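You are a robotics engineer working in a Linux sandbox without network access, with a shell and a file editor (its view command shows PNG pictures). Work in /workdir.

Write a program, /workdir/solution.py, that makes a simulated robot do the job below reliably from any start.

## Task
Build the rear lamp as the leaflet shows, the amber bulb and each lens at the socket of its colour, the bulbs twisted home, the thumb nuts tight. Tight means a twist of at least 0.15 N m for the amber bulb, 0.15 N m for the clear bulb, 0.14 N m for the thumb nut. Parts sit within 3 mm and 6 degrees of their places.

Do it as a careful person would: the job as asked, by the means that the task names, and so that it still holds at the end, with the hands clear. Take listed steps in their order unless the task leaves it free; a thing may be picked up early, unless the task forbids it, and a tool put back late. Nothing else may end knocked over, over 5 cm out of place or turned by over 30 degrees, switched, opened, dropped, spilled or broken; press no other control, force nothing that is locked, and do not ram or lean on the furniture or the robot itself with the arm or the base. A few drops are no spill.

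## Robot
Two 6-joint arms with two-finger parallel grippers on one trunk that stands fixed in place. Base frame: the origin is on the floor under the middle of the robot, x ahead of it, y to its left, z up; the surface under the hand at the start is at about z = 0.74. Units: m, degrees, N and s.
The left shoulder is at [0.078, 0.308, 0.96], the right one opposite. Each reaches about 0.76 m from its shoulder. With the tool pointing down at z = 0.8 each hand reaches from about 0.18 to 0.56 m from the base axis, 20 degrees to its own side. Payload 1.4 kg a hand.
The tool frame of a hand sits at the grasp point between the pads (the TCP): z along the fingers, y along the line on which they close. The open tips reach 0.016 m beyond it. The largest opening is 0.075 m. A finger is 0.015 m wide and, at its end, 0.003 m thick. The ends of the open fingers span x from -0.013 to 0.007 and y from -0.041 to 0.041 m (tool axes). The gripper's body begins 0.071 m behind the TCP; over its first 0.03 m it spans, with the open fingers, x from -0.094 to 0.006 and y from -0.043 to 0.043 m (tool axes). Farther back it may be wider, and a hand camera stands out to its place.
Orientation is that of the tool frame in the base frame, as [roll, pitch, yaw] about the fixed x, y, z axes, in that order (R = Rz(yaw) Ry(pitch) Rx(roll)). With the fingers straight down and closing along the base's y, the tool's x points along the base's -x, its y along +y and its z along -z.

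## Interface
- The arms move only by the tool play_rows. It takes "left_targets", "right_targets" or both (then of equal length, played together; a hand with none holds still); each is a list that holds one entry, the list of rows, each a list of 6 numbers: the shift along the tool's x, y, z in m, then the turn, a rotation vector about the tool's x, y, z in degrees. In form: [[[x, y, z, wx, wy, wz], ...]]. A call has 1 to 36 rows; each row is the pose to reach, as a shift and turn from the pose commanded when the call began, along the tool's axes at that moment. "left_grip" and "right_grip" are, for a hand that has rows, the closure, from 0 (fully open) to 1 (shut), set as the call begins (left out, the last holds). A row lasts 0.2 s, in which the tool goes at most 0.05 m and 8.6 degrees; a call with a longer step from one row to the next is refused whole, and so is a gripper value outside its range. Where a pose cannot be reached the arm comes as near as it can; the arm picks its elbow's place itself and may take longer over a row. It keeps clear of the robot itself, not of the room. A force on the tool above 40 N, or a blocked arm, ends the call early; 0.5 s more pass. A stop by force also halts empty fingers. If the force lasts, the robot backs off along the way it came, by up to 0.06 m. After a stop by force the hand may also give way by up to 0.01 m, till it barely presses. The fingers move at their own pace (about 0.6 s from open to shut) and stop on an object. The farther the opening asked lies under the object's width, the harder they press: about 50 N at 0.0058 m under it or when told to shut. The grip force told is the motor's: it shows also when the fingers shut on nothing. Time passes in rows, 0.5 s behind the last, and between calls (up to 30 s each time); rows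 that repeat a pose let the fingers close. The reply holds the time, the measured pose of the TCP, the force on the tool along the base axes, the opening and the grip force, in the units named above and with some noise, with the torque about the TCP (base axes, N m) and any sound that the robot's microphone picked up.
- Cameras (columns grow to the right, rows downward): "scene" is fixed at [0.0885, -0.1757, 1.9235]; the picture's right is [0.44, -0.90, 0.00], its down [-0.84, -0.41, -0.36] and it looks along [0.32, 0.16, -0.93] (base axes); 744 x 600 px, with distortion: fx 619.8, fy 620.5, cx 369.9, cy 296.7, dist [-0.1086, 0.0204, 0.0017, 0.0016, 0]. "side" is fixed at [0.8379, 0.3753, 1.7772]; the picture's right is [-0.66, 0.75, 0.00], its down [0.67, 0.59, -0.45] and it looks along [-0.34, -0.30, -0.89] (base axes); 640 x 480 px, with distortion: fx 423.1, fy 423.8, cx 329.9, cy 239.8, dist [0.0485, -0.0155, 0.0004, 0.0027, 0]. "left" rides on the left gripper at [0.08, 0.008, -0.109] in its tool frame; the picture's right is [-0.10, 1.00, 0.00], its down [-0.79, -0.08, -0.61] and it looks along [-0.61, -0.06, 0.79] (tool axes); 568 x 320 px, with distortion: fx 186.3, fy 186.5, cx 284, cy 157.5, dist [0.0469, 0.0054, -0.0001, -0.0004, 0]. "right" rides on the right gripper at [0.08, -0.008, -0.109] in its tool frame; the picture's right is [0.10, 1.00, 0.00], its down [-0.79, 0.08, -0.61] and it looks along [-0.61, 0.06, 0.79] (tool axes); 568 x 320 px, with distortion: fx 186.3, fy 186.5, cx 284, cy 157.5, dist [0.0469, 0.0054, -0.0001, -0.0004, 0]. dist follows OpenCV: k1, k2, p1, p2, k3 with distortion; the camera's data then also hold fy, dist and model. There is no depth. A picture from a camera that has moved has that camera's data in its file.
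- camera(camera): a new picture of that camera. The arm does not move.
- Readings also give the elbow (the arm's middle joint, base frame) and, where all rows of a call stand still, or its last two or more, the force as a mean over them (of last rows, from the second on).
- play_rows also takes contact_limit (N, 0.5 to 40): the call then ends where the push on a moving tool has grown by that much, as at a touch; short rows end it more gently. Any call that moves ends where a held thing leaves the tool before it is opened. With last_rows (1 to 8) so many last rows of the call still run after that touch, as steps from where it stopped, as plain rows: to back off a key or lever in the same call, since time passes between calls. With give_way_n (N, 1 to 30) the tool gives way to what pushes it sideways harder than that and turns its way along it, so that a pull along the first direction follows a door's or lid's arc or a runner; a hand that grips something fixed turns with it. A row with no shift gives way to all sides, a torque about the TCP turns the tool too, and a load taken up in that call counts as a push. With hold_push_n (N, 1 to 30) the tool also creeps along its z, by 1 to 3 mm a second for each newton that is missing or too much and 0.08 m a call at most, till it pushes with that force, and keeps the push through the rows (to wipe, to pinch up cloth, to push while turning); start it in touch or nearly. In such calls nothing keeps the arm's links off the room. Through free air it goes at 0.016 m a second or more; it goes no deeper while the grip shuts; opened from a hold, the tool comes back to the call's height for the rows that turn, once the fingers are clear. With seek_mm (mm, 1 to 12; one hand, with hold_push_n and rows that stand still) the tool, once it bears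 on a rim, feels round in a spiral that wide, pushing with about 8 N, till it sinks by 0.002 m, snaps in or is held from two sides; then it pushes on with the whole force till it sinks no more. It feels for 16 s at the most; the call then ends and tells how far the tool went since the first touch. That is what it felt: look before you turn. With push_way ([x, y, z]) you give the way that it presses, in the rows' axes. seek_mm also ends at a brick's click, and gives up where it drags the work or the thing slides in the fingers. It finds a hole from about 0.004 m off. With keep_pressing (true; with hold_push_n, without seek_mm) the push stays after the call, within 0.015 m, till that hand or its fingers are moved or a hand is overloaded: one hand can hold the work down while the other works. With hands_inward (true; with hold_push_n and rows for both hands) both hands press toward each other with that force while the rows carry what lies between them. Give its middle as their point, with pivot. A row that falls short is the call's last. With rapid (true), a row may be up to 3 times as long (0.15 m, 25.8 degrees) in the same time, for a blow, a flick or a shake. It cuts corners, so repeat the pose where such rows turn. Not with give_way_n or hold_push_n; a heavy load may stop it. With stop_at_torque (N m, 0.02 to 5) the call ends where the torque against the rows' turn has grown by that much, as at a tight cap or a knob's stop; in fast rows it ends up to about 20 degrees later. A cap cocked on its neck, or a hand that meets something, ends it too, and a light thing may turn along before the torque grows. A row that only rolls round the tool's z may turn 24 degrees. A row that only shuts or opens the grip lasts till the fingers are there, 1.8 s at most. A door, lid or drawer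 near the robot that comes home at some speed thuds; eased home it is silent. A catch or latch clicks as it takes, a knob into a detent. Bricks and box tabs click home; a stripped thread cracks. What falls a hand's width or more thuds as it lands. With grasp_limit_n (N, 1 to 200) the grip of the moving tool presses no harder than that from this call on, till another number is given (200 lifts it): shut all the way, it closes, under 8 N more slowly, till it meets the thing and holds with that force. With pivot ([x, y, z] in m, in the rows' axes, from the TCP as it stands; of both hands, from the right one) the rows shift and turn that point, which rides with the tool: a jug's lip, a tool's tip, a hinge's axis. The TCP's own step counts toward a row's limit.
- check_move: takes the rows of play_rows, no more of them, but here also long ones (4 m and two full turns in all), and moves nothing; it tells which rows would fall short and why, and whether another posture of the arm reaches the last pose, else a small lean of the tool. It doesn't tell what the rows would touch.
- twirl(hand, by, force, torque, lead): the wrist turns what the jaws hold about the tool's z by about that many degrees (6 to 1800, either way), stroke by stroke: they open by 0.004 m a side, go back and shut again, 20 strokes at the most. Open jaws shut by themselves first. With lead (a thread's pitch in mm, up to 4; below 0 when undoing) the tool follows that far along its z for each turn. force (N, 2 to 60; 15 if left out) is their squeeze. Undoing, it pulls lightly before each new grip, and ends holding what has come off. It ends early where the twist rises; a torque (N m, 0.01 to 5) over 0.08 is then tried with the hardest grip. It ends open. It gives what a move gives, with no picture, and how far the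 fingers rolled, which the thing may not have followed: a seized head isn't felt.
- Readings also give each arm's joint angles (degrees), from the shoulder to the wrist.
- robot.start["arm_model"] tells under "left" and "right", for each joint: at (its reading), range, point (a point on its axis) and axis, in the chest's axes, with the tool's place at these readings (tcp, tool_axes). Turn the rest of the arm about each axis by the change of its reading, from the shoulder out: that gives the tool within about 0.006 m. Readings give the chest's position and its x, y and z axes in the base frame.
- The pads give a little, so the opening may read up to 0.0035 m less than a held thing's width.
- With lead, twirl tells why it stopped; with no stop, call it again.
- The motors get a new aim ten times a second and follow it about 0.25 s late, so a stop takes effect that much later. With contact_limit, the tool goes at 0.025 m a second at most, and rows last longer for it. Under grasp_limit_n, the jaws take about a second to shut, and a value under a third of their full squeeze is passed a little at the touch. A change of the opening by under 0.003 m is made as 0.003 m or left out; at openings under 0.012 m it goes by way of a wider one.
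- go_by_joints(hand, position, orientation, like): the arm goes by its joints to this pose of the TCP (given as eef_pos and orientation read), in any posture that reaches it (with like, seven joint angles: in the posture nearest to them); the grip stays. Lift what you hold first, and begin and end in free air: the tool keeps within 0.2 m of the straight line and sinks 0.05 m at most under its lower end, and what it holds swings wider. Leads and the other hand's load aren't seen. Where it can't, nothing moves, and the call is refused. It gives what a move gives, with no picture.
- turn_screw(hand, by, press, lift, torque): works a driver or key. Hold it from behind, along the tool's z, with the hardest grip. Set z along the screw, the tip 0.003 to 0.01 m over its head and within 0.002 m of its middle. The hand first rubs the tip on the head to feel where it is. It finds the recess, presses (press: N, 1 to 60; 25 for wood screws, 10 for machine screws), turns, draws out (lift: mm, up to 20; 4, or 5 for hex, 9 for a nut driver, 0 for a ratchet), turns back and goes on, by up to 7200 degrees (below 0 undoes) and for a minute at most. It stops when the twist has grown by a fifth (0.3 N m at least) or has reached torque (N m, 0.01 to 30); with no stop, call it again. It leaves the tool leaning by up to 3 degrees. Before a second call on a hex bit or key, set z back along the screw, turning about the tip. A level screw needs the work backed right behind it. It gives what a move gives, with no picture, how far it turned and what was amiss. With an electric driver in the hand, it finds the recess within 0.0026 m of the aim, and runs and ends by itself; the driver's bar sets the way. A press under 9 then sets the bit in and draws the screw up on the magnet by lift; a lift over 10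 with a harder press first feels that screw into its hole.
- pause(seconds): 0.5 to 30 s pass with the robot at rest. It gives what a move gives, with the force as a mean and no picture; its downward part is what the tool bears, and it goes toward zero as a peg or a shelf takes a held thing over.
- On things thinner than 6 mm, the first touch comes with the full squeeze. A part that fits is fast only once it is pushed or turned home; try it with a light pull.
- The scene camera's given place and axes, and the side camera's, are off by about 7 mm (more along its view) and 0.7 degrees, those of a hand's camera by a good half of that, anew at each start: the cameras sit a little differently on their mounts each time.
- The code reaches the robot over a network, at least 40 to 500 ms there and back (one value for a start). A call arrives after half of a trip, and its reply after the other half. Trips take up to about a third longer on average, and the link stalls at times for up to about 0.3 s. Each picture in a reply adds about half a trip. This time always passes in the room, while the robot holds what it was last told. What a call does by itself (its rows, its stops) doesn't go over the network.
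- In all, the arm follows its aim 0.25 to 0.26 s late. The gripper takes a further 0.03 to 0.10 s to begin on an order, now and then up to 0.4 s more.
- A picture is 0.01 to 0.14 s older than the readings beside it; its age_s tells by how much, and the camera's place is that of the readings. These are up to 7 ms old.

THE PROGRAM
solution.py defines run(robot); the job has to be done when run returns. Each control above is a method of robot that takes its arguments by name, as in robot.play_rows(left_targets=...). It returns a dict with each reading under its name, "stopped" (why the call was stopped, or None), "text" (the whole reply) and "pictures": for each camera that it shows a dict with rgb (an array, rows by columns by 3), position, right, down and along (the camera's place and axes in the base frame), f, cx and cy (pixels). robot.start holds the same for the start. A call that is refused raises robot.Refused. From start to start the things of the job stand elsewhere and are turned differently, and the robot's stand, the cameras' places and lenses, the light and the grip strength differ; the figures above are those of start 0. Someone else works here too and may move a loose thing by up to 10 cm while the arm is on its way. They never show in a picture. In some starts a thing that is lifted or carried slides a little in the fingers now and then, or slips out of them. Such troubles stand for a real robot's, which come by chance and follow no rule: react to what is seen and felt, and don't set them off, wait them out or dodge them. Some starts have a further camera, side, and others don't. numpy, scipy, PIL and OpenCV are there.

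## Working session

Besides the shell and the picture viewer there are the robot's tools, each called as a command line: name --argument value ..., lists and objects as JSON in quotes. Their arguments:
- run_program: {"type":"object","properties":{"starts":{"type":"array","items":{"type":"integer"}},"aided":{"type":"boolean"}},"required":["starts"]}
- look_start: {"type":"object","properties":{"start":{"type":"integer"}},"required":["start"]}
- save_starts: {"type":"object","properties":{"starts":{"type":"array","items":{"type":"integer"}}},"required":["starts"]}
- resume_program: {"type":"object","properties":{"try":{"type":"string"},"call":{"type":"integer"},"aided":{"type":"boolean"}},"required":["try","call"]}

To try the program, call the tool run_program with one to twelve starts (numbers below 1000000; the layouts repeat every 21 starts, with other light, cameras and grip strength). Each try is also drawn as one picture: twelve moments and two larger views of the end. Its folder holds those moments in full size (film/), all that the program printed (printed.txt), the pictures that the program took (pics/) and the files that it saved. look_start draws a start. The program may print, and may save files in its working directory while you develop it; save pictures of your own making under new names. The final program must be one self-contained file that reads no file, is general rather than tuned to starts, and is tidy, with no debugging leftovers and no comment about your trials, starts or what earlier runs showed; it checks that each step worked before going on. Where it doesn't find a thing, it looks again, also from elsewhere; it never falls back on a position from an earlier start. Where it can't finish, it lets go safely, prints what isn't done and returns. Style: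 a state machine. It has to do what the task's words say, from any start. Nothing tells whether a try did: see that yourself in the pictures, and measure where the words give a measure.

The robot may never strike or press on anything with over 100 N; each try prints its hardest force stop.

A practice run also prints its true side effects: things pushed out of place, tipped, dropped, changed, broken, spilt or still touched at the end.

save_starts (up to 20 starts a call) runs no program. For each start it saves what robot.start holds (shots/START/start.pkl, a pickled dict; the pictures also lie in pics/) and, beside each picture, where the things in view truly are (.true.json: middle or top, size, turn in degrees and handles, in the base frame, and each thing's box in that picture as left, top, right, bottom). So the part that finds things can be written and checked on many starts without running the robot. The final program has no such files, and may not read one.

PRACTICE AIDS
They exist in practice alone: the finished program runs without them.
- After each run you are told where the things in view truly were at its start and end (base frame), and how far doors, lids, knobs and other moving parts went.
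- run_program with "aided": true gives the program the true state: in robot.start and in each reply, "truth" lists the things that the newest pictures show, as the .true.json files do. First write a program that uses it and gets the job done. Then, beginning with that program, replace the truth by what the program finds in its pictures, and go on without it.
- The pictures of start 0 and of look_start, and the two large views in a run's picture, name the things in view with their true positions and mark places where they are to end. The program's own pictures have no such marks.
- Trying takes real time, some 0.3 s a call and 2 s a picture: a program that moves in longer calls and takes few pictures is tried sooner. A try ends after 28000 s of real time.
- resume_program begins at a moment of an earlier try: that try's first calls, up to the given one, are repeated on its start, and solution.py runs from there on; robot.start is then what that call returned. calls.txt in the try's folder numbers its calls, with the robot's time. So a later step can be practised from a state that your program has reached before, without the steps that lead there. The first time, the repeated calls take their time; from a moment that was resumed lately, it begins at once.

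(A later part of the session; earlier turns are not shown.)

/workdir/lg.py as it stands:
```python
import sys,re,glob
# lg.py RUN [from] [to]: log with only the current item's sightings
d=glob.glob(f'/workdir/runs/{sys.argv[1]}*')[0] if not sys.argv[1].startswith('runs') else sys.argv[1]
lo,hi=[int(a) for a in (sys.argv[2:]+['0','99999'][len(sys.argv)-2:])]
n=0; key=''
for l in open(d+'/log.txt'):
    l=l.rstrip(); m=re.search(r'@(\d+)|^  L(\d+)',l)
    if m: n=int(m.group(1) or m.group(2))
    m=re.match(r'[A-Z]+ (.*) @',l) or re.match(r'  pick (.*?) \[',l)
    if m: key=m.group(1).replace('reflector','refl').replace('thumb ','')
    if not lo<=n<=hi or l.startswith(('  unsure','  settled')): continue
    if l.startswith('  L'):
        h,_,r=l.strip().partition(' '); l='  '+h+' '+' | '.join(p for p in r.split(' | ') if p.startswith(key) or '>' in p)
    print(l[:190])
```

```bash
cd /workdir && python3 lg.py runs/080_start20 | cut -c1-220 | head -80; cat exp/dev.py | head -120
```

```text
RECOVER reflector @119 t0
SURVEY reflector @121 t277
INSPECT housing @121 t277
  L125 housing 0.94/429w9e[-2,3,0]
INSPECT reflector @125 t292
  L127 refl 0.59~0.59/159w6e[-3,5,0]
HAUL reflector @127 t296
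FETCH reflector @127 t296
  pick reflector [712.1  17.8 755.7] right cost 14.5 lean 60 pitch 60 WALL -> [582. -74. 740.]
  L130 refl 0.62~0.48/163w6e[-3,5,0]
  L132 refl 0.53>0.67/131w4e[-11,2,0]
FETCH reflector @133 t317
  pick reflector [704.3  15.1 755.9] right cost 11.8 lean 57 pitch 57 WALL -> [582. -74. 740.]
  L135 refl 0.57>0.59/194w6e[-2,5,0]
FETCH reflector @136 t325
  pick reflector [712.7  18.3 756.1] right cost 14.5 lean 60 pitch 60 WALL -> [582. -74. 740.]
  L138 refl 0.60~0.59/204w6e[-3,5,0]
  L140 refl 0.54>0.64/128w3e[-11,2,0]
FETCH reflector @141 t338
  pick reflector [703.7  14.7 756.2] right cost 11.6 lean 57 pitch 57 WALL -> [582. -74. 740.]
  L143 refl 0.64~0.60/196w4e[-9,3,1]
  L145 refl 0.60~0.64/120w3e[-9,2,0]
  shut 0.8 52.1 z39
  ** fetch: the grip on the reflector is 1 mm wide
RECOVER reflector @150 t359
SURVEY reflector @152 t363
INSPECT reflector @152 t363
  L155 refl 0.33>0.66/160w5e[-3,4,0]
FETCH reflector @155 t369
  pick reflector [699.9  16.2 755.8] left cost 11.7 lean 57 pitch 57 WALL -> [592. -74. 740.]
  ** fetch: the reflector cannot be gripped where it seems to be
END RECOVER calls 155 t 369.1 real 64 cpu 34 setbacks 6
import pickle,sys,types,time,os,traceback
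np.set_printoptions(precision=1,suppress=True,linewidth=250)
LOG=open('log.txt','w')
def say(*a): print(*a,file=LOG,flush=True)
sys.modules['sol']=types.ModuleType('sol')
for _k,_v in list(globals().items()):
    if isinstance(_v,type) and _v.__module__ in(__name__,'builtins','__main__') and _k[0]!='_':
        try: _v.__module__='sol'; setattr(sys.modules['sol'],_k,_v)
        except TypeError: pass
class Counting:
    def __init__(s,robot,n=0): s.r,s.n,s.start,s.Refused,s.truth,s.t,s.last=robot,n,robot.start,robot.Refused,[],0,None
    def __getattr__(s,k):
        if k.startswith('_'): raise AttributeError(k)
        f=getattr(s.r,k)
        def g(**kw):
            s.n+=1; r=f(**kw); s.t=r.get('time_s',s.t); s.last=r
            if k=='camera': s.truth=r.get('truth') or []
            elif JOB[0] and JOB[0].hands.arm:
                h=JOB[0].hands.arm.hand; fr=sys._getframe(1); names=[]
                while fr and len(names)<9: names.append(fr.f_code.co_name); fr=fr.f_back
                PEND.append((s.n,h,[x for x in names if x not in('g','play','follow')][:2]))
            for l in r['text'].split('\n'):
                if 'sound' in l or 'heard' in l or 'out of reach' in l: say('  !!',s.n,l[:160])
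            return r
        return g
RB=[None]; JOB=[None]; PEND=[]; TR=open('trace.txt','w')
TN={'housing':'lamp housing','seal':'blue seal','bezel':'chrome bezel','reflector':'reflector bowl'}
def true_of(t):
    c=[u for u in RB[0].truth if u['name']==TN.get(t.name,t.name)]
    return min(c,key=lambda u:norm(u['centre']-t.middle())) if c else None
def terr(t):
    u=true_of(t)
    if not u: return ''
    c=np.array(u['centre'])
    if t.name=='housing': y=rad(u['yaw']); c=c+.007*np.array([np.sin(y),-np.cos(y),0]); c[2]=t.middle()[2]
    return f"e{np.round((t.middle()-c)*1e3).astype(int).tolist()}".replace(' ','')+(f"t{u['tilt']:.0f}/{deg(tilt_of(t.T)):.0f}" if u['tilt'] or tilt_of(t.T)>.03 else '')
def overlay(view,sets,k=2):
    im=cv2.resize((255*(view.rgb[...,::-1]/255.)**0.75).astype(np.uint8),None,fx=k,fy=k,interpolation=cv2.INTER_CUBIC)
    for pts,col in sets:
        for u in pts: cv2.circle(im,tuple(np.round((u+0.5)*k-0.5).astype(int)),0,col,-1)
    return im
SEEN=[]
def flush():
    if not SEEN: return
    view=SEEN[0][0]; best={}
    for v,t,s,st,at,took in SEEN: best.setdefault(t,[]).append((s,st,at,took))
    o=[]; marks=[]
    for t,l in best.items():
        k=next((e for e in l if e[3]),None); e=k or max(l,key=lambda e:e[0].fit)
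        o.append(f"{t.name.replace('reflector','refl').replace('thumb ','')}{'' if k else '?'} {l[0][0].fit:.2f}"+(f">{e[0].fit:.2f}" if e is not l[0] else f"~{max(x[0].fit for x in l[1:]):.2f}" if len(l)>1 else '')+f"/{e[0].length:.0f}w{e[0].worst_fit*10:.0f}{terr(t)}"); marks.append((e[2],(0,255,0) if k else (0,0,255)))
    say(f'  L{view.n}',' | '.join(o)); cv2.imwrite(f'L_{view.n}.jpg',overlay(view,marks),[1,92]); SEEN.clear()
def wrap_(cls,name,after=None,before=None):
    f=getattr(cls,name)
    def g(self,*a,**k):
        if before: before(self,*a,**k)
        r=f(self,*a,**k)
        if after: after(r,self,*a,**k)
        return r
    setattr(cls,name,g)
def _pic(v,W,eye):
    v.n=RB[0].n
wrap_(World,'picture',_pic,lambda *a:flush())
wrap_(World,'sight',lambda s,W,a,v,t,st=None:SEEN.append([v,t,s,st,Contour(v,t.features(),s.T,[p for u in W.things(t) for p in u.placed()]).at,False]))
def _took(r,W,eye,v,t,s):
    for e in SEEN:
        if e[2] is s: e[5]=True
wrap_(World,'take_in',_took)
wrap_(Arm,'play',None,lambda *a,**k:flush())
def _rd(r,a,reply):
    if PEND and JOB[0]:
        n,h,names=PEND.pop(); PEND.clear(); H=JOB[0].world.housing
        print(n,h[0],*names,'tcp',(a.T[:3,3]-(0,0,BENCH))*1e3,'inH',apply(inv(H.T),(a.held.T if a.held else a.T)[:3,3])*1e3,'lag',deg(a.aim-a.q) if 0 else '','w',round(a.width*1e3,1),a.squeeze,a.force,round(a.moment[2],2),file=TR,flush=True)
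wrap_(Arm,'read',_rd)
wrap_(World,'survey',lambda r,W,eye:say('  survey',getattr(eye,'name',None) or eye.hand,np.array(W.edges)*1e3,' | '.join(f"{t.name} {'LOST' if t.status==0 else terr(t)}" for t in W.items if t.status<2)))
def _chk(s,W,a,v,t,st=None):
    if sys._getframe(2).f_code.co_name=='check': say(f"  {'astray' if st else 'seated'} {s.fit:.2f} d{t.distance_to(s.T)*1e3:.1f} {(inv(t.T)@s.T)[:3,3]*1e3} t{deg(tilt_of(inv(t.T)@s.T)):.0f}")
_s=World.sight
def _sight(W,a,v,t,st=None):
    s=_s(W,a,v,t,st)
    if sys._getframe(1).f_code.co_name=='check': say(f"  {'astray' if st else 'seated'} {s.fit:.2f} d{t.distance_to(s.T)*1e3:.1f} {(inv(t.T)@s.T)[:3,3]*1e3} t{deg(tilt_of(inv(t.T)@s.T)):.0f}")
    return s
World.sight=_sight
wrap_(Hands,'press',lambda r,H,p,pt,off:say('  pressed',off*1e3,r,'h %.1f'%((apply(H._low,TIP)[:,2].min()-apply(p.T,pt)[2])*1e3)))
wrap_(Hands,'rise',None,lambda H,*a:setattr(H,'_low',H.arm.T))
wrap_(Arm,'shut',lambda r,a,f:say(f'  shut {a.width*1e3:.1f} {a.squeeze} z{a.T[2,3]*1e3-740:.0f}'))
def _pick(H,p,w):
    T=p.T@w.spin@w.grip.tool; say(f'  pick {p.name} {p.middle()*1e3} {w.arm.hand} cost {w.cost:.1f} lean {deg(np.arccos(-T[2,2])):.0f} pitch {deg(np.arccos(-w.grip.tool[2,2])):.0f}{' WALL'*w.grip.by_wall} -> {w.goal[:3,3]*1e3}')
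wrap_(Hands,'pick_up',None,_pick)
def _uw(r,W,p,o):
    a=p.parent; s=unit((p.T[:3,3]-a.camera(a.errors)[:3,3])); carry=lever(p.T[:3,3]-o.T[:3,3]); cov=W.belief.expected(p.blocks()+[(w,-carry@b) for w,b in o.blocks()])
    say('  unsure',np.sqrt(np.diag(r.T@cov[:2,:2]@r))*1e3,'z %.1f'%(np.sqrt(cov[2,2])*1e3),'major',round(deg(heading(r[:,0]))),'sight',round(deg(heading(s))),round(s[2],2),'tool y',round(deg(heading(a.T[:3,1]))))
wrap_(World,'unsure_ways',_uw)
wrap_(Hands,'pull',None,lambda H,s,p:say('  pull',s,p*1e3))
wrap_(Hands,'stir',None,lambda H,T,r:say('  stir',gap(T,H.arm.T)[:3]*1e3,H.arm.force))
def _rel(H,T,cov,parent=None):
    p=H.arm.held; say('  release',p.name,'off',(inv(T)@p.T)[:3,3]*1e3,'tilt',round(deg(tilt_of(inv(T)@p.T)),1),'F',H.arm.force)
wrap_(Hands,'let_go',None,_rel)
wrap_(Arm,'settle',lambda r,a,T,*t:say('  settled',gap(T,a.T)[:3]*1e3,RB[0].n-a._n),lambda a,T,*t:setattr(a,'_n',RB[0].n))
TQ=[]
def _fol(r,a,path,free=True):
    if sys._getframe(2).f_code.co_name=='swing':
        if not free or len(path)<3: TQ.append(round(a.moment[2]*100))
def _opn(a,w):
    if TQ: say('  torque',*TQ,'w',round(a.width*1e3,1),'turned',round(JOB[0].item.turned)); TQ.clear()
wrap_(Arm,'follow',_fol); wrap_(Arm,'open',None,_opn)
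wrap_(Hands,'turn_home',None,lambda H,p,a,pit,f,l:say('  turn',p.name,a.hand,pit,round(deg(f)),round(deg(l))))
_print=print
def print(*a,**k):
    if 'file' in k: return _print(*a,**k)
    e=sys.exc_info()[1]
    if e is not None and not isinstance(e,Trouble): say('  ** BUG',traceback.format_exc()); _print('BUG',repr(e)[:200])
    flush(); say('  **',*a); a[0].startswith(('The lamp','Not done')) and _print(*a)
def save(J,state):
    r=RB[0]; eyes=J.world.arms+J.world.cameras
    for e in eyes: e.robot=None
    pickle.dump((J,state.name,r.n),open(f'ck_{r.n}.pkl','wb'))
    for e in eyes: e.robot=r
def upgrade(J):
    w=J.world; b=Belief(); w.__dict__.setdefault('mishaps',[]); J.__dict__.setdefault('fits_left',0); J.__dict__.setdefault('count',0)
    for t in w.items:
```

```bash
cd /workdir && python3 ml.py runs/080_start20 130 132 143 145 && grep -n "^14[0-9]\|^15[0-9]" runs/080_start20/trace.txt | cut -c1-200; cat src/p3_vision.py
```

```text
14:141 r glide rise tcp [706.3  -7.6  92.4] inH [-21.3 243.7  92.6] lag  w 42.0 0.1 [ 2.7  1.5 -3.1] -0.02
15:142 r travel go tcp [697.9 -10.9  87.6] inH [-18.4 235.2  87.8] lag  w 42.0 0.1 [10.6  4.3 -2.3] -0.03
16:144 r glide pick_up tcp [699.1  -9.6  64.5] inH [-19.9 236.8  64.8] lag  w 42.0 0.1 [-9.2 -5.   1.5] 0.01
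17:146 r glide pick_up tcp [699.9  -8.2  43.6] inH [-21.2 237.8  43.9] lag  w 42.0 0.2 [-1.2 -0.7  3. ] -0.07
18:147 r settle pick_up tcp [701.6  -9.7  44.2] inH [-19.7 239.5  44.4] lag  w 42.0 0.0 [-6.9 -3.9  3.4] 0.05
19:148 r settle pick_up tcp [699.7 -11.4  38.5] inH [-18.  237.5  38.8] lag  w 42.0 0.1 [-8.9 -4.1  1.9] 0.1
20:149 r shut pick_up tcp [700.8 -11.1  39.6] inH [-18.3 238.6  39.8] lag  w 0.8 52.0 [ 4.7  2.  -0.1] 0.01
21:150 r shut pick_up tcp [700.8 -11.   39.4] inH [-18.3 238.7  39.7] lag  w 0.8 52.1 [ 6.7  3.2 -0.3] 0.02
22:151 r open recover tcp [700.9 -11.2  39.3] inH [-18.2 238.7  39.6] lag  w 14.8 0.0 [ 0.  -0.9  0.3] -0.02
23:152 r glide rise tcp [700.  -11.4  84.9] inH [-18.  237.7  85.2] lag  w 14.8 0.0 [-0.3  0.1 -2.7] 0.01
24:153 r open go tcp [699.4 -11.7  84.3] inH [-17.7 237.1  84.6] lag  w 75.0 0.0 [1.9 0.3 1. ] 0.0
25:154 r travel go tcp [655.3  -9.8  67. ] inH [-21.9 193.1  67.1] lag  w 75.0 0.1 [0.4 0.5 1.9] -0.03
# ---------------------------------------------------------------- seeing

class View:
    """A picture with its camera. T is the best estimate of the camera's pose."""

    def __init__(self, picture):
        self.rgb = np.ascontiguousarray(picture["rgb"])
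        self.height, self.width = self.rgb.shape[:2]
        self.focal = np.array([picture["f"], picture.get("fy", picture["f"])])
        self.centre = np.array([picture["cx"], picture["cy"]])
        self.dist = np.array(picture.get("dist", np.zeros(5)), float)
        u, _, v = np.linalg.svd(np.c_[picture["right"], picture["down"], picture["along"]])
        self.told = pose(u @ v, picture["position"])
        self.T = self.told
        self.blind = np.zeros((self.height, self.width), np.uint8)
        self.lab = cv2.cvtColor(self.rgb.astype(np.float32) / 255, cv2.COLOR_RGB2Lab)
        light, a, b = cv2.split(self.lab)
        value = self.rgb.max(2).astype(np.float32)
        # Scaled so that a plain edge steps by one or more.
        self.channels = np.stack([-light / 10, value / 25, -b / 9, (a + 0.6 * b) / 12, light / 8, a / 4, b / 4,
                                  -b / (light + 16) / 0.05])
        self.slopes = {}

    def pixels(self, P):
        depth = np.maximum(P[..., 2], 1e-3)
        x, y = np.clip(P[..., 0] / depth, -2, 2), np.clip(P[..., 1] / depth, -2, 2)
        k1, k2, p1, p2, k3 = self.dist
        r2 = x * x + y * y
        f = 1 + r2 * (k1 + r2 * (k2 + r2 * k3))
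        return np.stack([x * f + 2 * p1 * x * y + p2 * (r2 + 2 * x * x),
                         y * f + p1 * (r2 + 2 * y * y) + 2 * p2 * x * y], -1) * self.focal + self.centre

    def project(self, P):
        return self.pixels(apply(inv(self.T), P))

    def shows(self, P, border=3):
        """Whether points lie in the picture and clear of the gripper."""
        C = apply(inv(self.T), P)
        u = self.pixels(C)
        inside = (C[:, 2] > 0.02) & (u >= border).all(1) & (u < (self.width - border, self.height - border)).all(1)
        i = np.where(inside[:, None], u + 0.5, 0).astype(int)
        return inside & (self.blind[i[:, 1], i[:, 0]] == 0)

    def blank(self, P, margin):
        hull = cv2.convexHull(np.round(self.project(P)).astype(np.int32))
        cv2.fillConvexPoly(self.blind, hull, 1)
        cv2.polylines(self.blind, [hull], True, 1, 2 * margin + 1)

    def against_bench(self):
        """How much lighter, redder and bluer each pixel is than the bench would be there."""
        r, g, b = cv2.split(np.log(cv2.GaussianBlur(self.rgb.astype(np.float32), (0, 0), 0.6) + 8))
        colour = np.dstack([(r + g + b) / 3, r - g, b - g])
        P = np.mgrid[0.36:0.75:0.01, -0.55:0.55:0.01, BENCH:1].reshape(3, -1).T
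        column, row = np.round(np.vstack([self.project(P[self.shows(P)]), self.centre])).astype(int).T
        x, y = np.meshgrid(np.linspace(-1, 1, self.width), np.linspace(-1, 1, self.height))
        terms, samples = np.dstack([x ** 0, x, y, x * x, x * y, y * y]), colour[row, column]
        smooth = np.outer(np.eye(6)[0], np.median(samples, 0))
        for tolerance in (1.5, 1, 0.7):
            A, miss = terms[row, column], samples - terms[row, column] @ smooth
            plain = (np.abs(miss) / (0.12, 0.05, 0.05)).max(1) < tolerance
            smooth += np.linalg.solve(A[plain].T @ A[plain] + np.eye(6) / 10, A[plain].T @ miss[plain])
        return cv2.split((colour - terms @ smooth).astype(np.float32))

    def suits(self, tone, u):
        """How far the pixels u may lie inside an edge of a tone."""
        if tone == BLUE:
            return ramp(sample(self.channels[2], u), 0.6, 1.2)
        return ramp(sample(self.against_bench[2], u), 0.0, 0.035) if tone == GREY else 1

    def slope(self, blur):
        """Gradients of the channels, scaled so that a step of one gives one at any blur."""
        if blur not in self.slopes:
            soft = np.stack([cv2.GaussianBlur(t, (0, 0), blur) for t in self.channels])
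            self.slopes[blur] = np.stack(np.gradient(soft, axis=(2, 1)), -1) * np.float32(2.5 * np.hypot(blur, 1))
        return self.slopes[blur]


def sample(image, u):
    return map_coordinates(image, [u[..., 1], u[..., 0]], order=1, mode="nearest")


def edge_step(tone, steps):
    return norm(steps, axis=0) if tone == ANY else np.max(steps, axis=0)


class Contour:
    """The visible edges of a set of pieces at the pose T: where they fall in the picture, and how they move.
    The pieces after the first are details, and count less."""

    def __init__(self, view, pieces, T, others=()):
        eye = view.T[:3, 3]
        placed = [(shape, T @ offset) for shape, offset in pieces]
        found = []
        for i, (shape, A) in enumerate(placed):
            E, R = shape.edges(apply(inv(A), eye)), A[:3, :3].T
            found.append(np.c_[apply(A, E[:, :3]), E[:, 3:6] @ R, E[:, 6:9] @ R, E[:, 9], np.full(len(E), 0.4 if i else 1)])
        E = np.vstack(found)
        E = E[view.shows(E[:, :3])]
        E = E[~hidden(E[:, :3], eye, [piece for piece in placed if not piece[0].clear] + list(others))]
        self.points, self.tone = E[:, :3], E[:, 9].astype(int)
        self.at = view.project(self.points)
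        step = view.project(self.points + E[:, 3:6]) - self.at
        normal = unit(np.c_[step[:, 1], -step[:, 0]])
        outward = view.project(self.points + E[:, 6:9] * 1e-4) - self.at
        self.normal = normal * np.sign((normal * outward).sum(1))[:, None]
        self.weight = np.minimum(norm(step, axis=1) / 2, 3) * E[:, 10]
        self.tolerance = np.maximum(0.8, 0.45 * MM * view.focal[0] / norm(self.points - eye, axis=1))
        slide = np.stack([view.project(self.points + e * 1e-5) - self.at for e in np.eye(3)], -1) / 1e-5
        self.flow = np.concatenate([slide, np.cross((self.points - T[:3, 3])[:, None], slide)], -1)

    def match(self, view, reach):
        """For each point, the distance along its normal to the best edge, and whether there is one."""
        s = np.arange(-reach - 1, reach + 1.01, 0.5)
        along = np.c_[-self.normal[:, 1], self.normal[:, 0]]
        X = (self.at[:, None, None] + s[:, None, None] * self.normal[:, None, None]
             + np.array([-0.8, 0, 0.8])[:, None] * along[:, None, None])
        steps = np.zeros((len(X), len(s) - 4))
        for tone in np.unique(self.tone):
            rows = self.tone == tone
            v = np.array([sample(view.channels[c], X[rows]) for c in CHANNELS[tone]]).mean(-1)
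            steps[rows] = edge_step(tone, v[..., :-4] - v[..., 4:]) * view.suits(tone, X[rows, :-4, 1])
        s = s[2:-2]
        peaks = np.zeros(steps.shape, bool)
        peaks[:, 1:-1] = (steps[:, 1:-1] >= steps[:, :-2]) & (steps[:, 1:-1] > steps[:, 2:])
        merit = np.where(peaks, np.sqrt(np.maximum(steps, 0)) * np.exp(-0.5 * (s / reach) ** 2), 0)
        k, i = np.clip(merit.argmax(1), 1, len(s) - 2), np.arange(len(X))
        before, best, after = steps[i, k - 1], steps[i, k], steps[i, k + 1]
        fine = np.clip(0.5 * (before - after) / np.minimum(before - 2 * best + after, -1e-6), -0.5, 0.5)
        return s[k] + 0.5 * fine, (merit.max(1) > 0) & (best > 0.3)


def hidden(P, eye, placed):
    """Which points are hidden from the eye by the placed shapes."""
    sight = unit(eye - P)
    out = np.zeros(len(P), bool)
    for shape, A in placed:
        to_centre = apply(A, shape.centre) - P
        nearest = (to_centre * sight).sum(1)
        i = np.nonzero(~out & (norm(np.cross(to_centre, sight), axis=1) < shape.radius) & (nearest > -shape.radius))[0]
        if len(i):
            first = np.maximum(nearest[i] - shape.radius, 2 * MM)
            t = first[:, None] + np.arange(0, 2 * shape.radius, 2.5 * MM)
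            inside = shape.distance(apply(inv(A), P[i, None] + t[..., None] * sight[i, None])) < -0.3 * MM
            out[i] = (inside & (t < norm(eye - P[i], axis=1)[:, None])).any(1)
    return out


def coarse_search(view, contour, cov):
    """Tries a grid of poses over the ways in which the contour is most unsure; gives the best and the grid's step."""
    pick = np.linspace(0, len(contour.at) - 1, min(len(contour.at), 110)).astype(int)
    at, normal, weight, tone = (a[pick] for a in (contour.at, contour.normal, contour.weight, contour.tone))
    root = np.linalg.cholesky(cov + 1e-14 * np.eye(6))
    flow = contour.flow[pick] @ root
    across = np.einsum("nk,nkj->nj", normal, flow) * np.sqrt(weight / weight.sum())[:, None]
    _, sizes, ways = np.linalg.svd(across, full_matrices=False)
    step = 1.0
    while np.prod(2 * np.floor(3 * sizes / step) + 1) > 12000:
        step *= 1.2
    axes = [np.arange(-n, n + 1) * step / max(size, 1e-9) for size, n in zip(sizes, np.floor(3 * sizes / step))]
    grid = np.stack(np.meshgrid(*axes), -1).reshape(-1, 6)
    grid = grid[norm(grid, axis=1) < 3.6] @ ways
    u = np.round(at + np.einsum("nkj,gj->gnk", flow, grid)).astype(int)
    x, y = np.clip(u[..., 0], 0, view.width - 1), np.clip(u[..., 1], 0, view.height - 1)
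    slopes = view.slope(float(np.ceil(step * 1.4) / 2))
    fall = np.zeros(x.shape)
    for kind in np.unique(tone):
        rows = tone == kind
        steps = [-(slopes[c, y[:, rows], x[:, rows]] * normal[rows]).sum(-1) for c in CHANNELS[kind]]
        fall[:, rows] = np.clip(edge_step(kind, steps), -0.3, 4) * view.suits(kind, u[:, rows] - normal[rows] * (1 + step))
    merit = np.where(view.blind[y, x] | (x != u[..., 0]) | (y != u[..., 1]), 0.2, fall / (1 + np.abs(fall)))
    score = merit @ weight / weight.sum() - 0.004 * (grid ** 2).sum(1)
    return root @ grid[score.argmax()], step


CHANCE_FIT, LEAST_EVIDENCE = 0.35, 14


class Sighting:
    """A pose fitted to a picture. fit is the share of the visible contour that lies on edges, worst_fit that share
    for the edges of its worst direction, and surprise the square of how far the pose lies from the expected one,
    in standard deviations."""

    def __init__(self, T, information=None, fit=0.0, worst_fit=0.0, length=0.0, surprise=0.0):
        self.T, self.information, self.length, self.surprise = T, information, length, surprise
        self.fit, self.worst_fit = fit, worst_fit

    def good(self, fit, length=10):
        return self.fit >= fit and self.length >= length

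    def evidence(self, least_fit, handicap=0.0):
        """How much more of its contour lies on edges than would by chance."""
        return (self.fit - CHANCE_FIT - handicap) * self.length - self.surprise / 2 if self.good(least_fit) else -np.inf


def locate(view, pieces, T0, cov, others=(), size_doubt=1e-4):
    """Fits the pieces, expected at T0 with the covariance cov, to the edges of the picture."""
    T, step, window = T0, 1.0, cov
    for _ in range(2):
        contour = Contour(view, pieces, T, others)
        if len(contour.at) < 8:
            return Sighting(T0)
        d, step = coarse_search(view, contour, window)
        T = moved(T, d)
        if step < 1.5:
            break
        across = np.einsum("nk,nkj->nj", contour.normal, contour.flow)
        window = np.linalg.inv(np.linalg.inv(cov) + across.T @ across / len(across) / (1.5 * step) ** 2)
    # Two more unknowns: by how many pixels the whole outline looks fatter than it is, and by what share larger.
    prior = np.diag(np.r_[np.zeros(6), 1 / 0.25 ** 2, 1 / size_doubt ** 2])
    prior[:6, :6] = np.linalg.inv(cov)
    looks = np.zeros(2)
    for reach in (max(3.0, 2 * round(step)), 2.5, 2.0, 2.0):
        contour = Contour(view, pieces, T, others)
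        if len(contour.at) < 8:
            return Sighting(T0)
        miss, found = contour.match(view, reach)
        J = np.einsum("nk,nkj->nj", contour.normal, contour.flow)
        J = np.c_[J, np.ones(len(J)), (J[:, :3] * (contour.points - contour.points.mean(0))).sum(1)]
        length = contour.weight.sum()
        trust = contour.weight * found * min(1, 40 / length) / 0.35 ** 2
        x, start = np.r_[np.zeros(6), looks], np.r_[gap(T0, T), 0, 0]
        for _ in range(6):
            w = trust / (1 + ((miss - J @ x) / (reach / 4)) ** 2)
            data = J.T @ (J * w[:, None])
            x = np.linalg.solve(data + prior, J.T @ (w * miss) - prior @ start)
        T, looks = moved(T, x[:6]), x[6:]
    information = data[:6, :6] - data[:6, 6:] @ np.linalg.solve((data + prior)[6:, 6:], data[6:, :6])
    hits = contour.weight * (found & (np.abs(miss - J @ x) < contour.tolerance))
    facing = np.cos(np.arctan2(*contour.normal.T) - np.arange(12)[:, None] * np.pi / 12) ** 4
    worst_fit = (facing @ hits / (facing @ contour.weight + 1e-9)).min()
    return Sighting(T, information, hits.sum() / length, worst_fit, length, gap(T0, T) @ prior[:6, :6] @ gap(T0, T))


# ---------------------------------------------------------------- what is known

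class Belief:
    """One Kalman filter over the errors of both arms, of the cameras and of the places of all things."""

    def __init__(self):
        self.cov = np.zeros((0, 0))
        self.slots = {}

    def reset(self, owner, cov):
        if owner not in self.slots:
            self.slots[owner] = slice(len(self.cov), len(self.cov) + len(cov))
            self.cov = np.pad(self.cov, (0, len(cov)))
        s = self.slots[owner]
        self.cov[s], self.cov[:, s] = 0, 0
        self.cov[s, s] = cov

    def loosen(self, owner, cov):
        self.cov[self.slots[owner], self.slots[owner]] += cov

    def fade(self, owner, keep, variance):
        s = self.slots[owner]
        self.cov[s] *= keep[:, None]
        self.cov[:, s] *= keep
        self.loosen(owner, np.diag((1 - keep ** 2) * variance))

    def rows(self, blocks):
        H = np.zeros((len(blocks[0][1]), len(self.cov)))
        for owner, block in blocks:
            H[:, self.slots[owner]] += block
        return H

    def expected(self, blocks):
        """Covariance of an apparent pose that hangs on the given (owner, Jacobian) blocks."""
        H = self.rows(blocks)
        return H @ self.cov @ H.T + spread(0.15, 0.15, 0.1, 0.1)

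    def learn(self, blocks, residual, information):
        """Moves all owners until residual() is gone, and takes in what the picture told."""
        weigh = np.linalg.inv(self.expected(blocks))
        link = self.cov @ self.rows(blocks).T
        for _ in range(2):
            change = link @ weigh @ residual()
            for owner, s in self.slots.items():
                owner.nudge(change[s])
        self.cov -= link @ (weigh - weigh @ np.linalg.inv(weigh + information) @ weigh) @ link.T
        self.cov = (self.cov + self.cov.T) / 2


class Thing:
    """A rigid set of (shape, offset) pieces. It rides on its parent (an arm or a thing), if it has one."""

    def __init__(self, belief, name, shape, extras=()):
        self.belief, self.name, self.shape, self.extras = belief, name, shape, list(extras)
        self.put(np.eye(4), np.zeros((6, 6)))

    def put(self, T, cov, parent=None):
        self.parent, self.local = parent, T if parent is None else inv(parent.T) @ T
        self.belief.reset(self, self.axes().T @ cov @ self.axes())

    def loosen(self, cov):
        self.belief.loosen(self, self.axes().T @ cov @ self.axes())

    def nudge(self, d):
        self.local = moved(self.local, d)

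    def axes(self):
        return np.eye(6) if self.parent is None else np.kron(np.eye(2), self.parent.T[:3, :3])

    @property
    def T(self):
        return self.local if self.parent is None else self.parent.T @ self.local

    def blocks(self):
        """How its pose hangs on the unknowns of the belief."""
        if self.parent is None:
            return [(self, self.axes())]
        carry = lever(self.T[:3, 3] - self.parent.T[:3, 3])
        return [(self, self.axes())] + [(owner, carry @ block) for owner, block in self.parent.blocks()]

    def pieces(self):
        return [(self.shape, np.eye(4))] + self.extras

    def features(self):
        """The pieces by which it is found in a picture."""
        return self.pieces()

    def placed(self):
        T = self.T
        return [(shape, T @ offset) for shape, offset in self.pieces()]

    def cloud(self):
        return np.vstack([apply(A, shape.cloud) for shape, A in self.placed()])

    def distance_to(self, T):
        """How far its points would move at most, were it at T."""
        return norm(apply(T, self.shape.cloud) - apply(self.T, self.shape.cloud), axis=1).max()

    def middle(self):
        return apply(self.T, self.shape.centre)
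```

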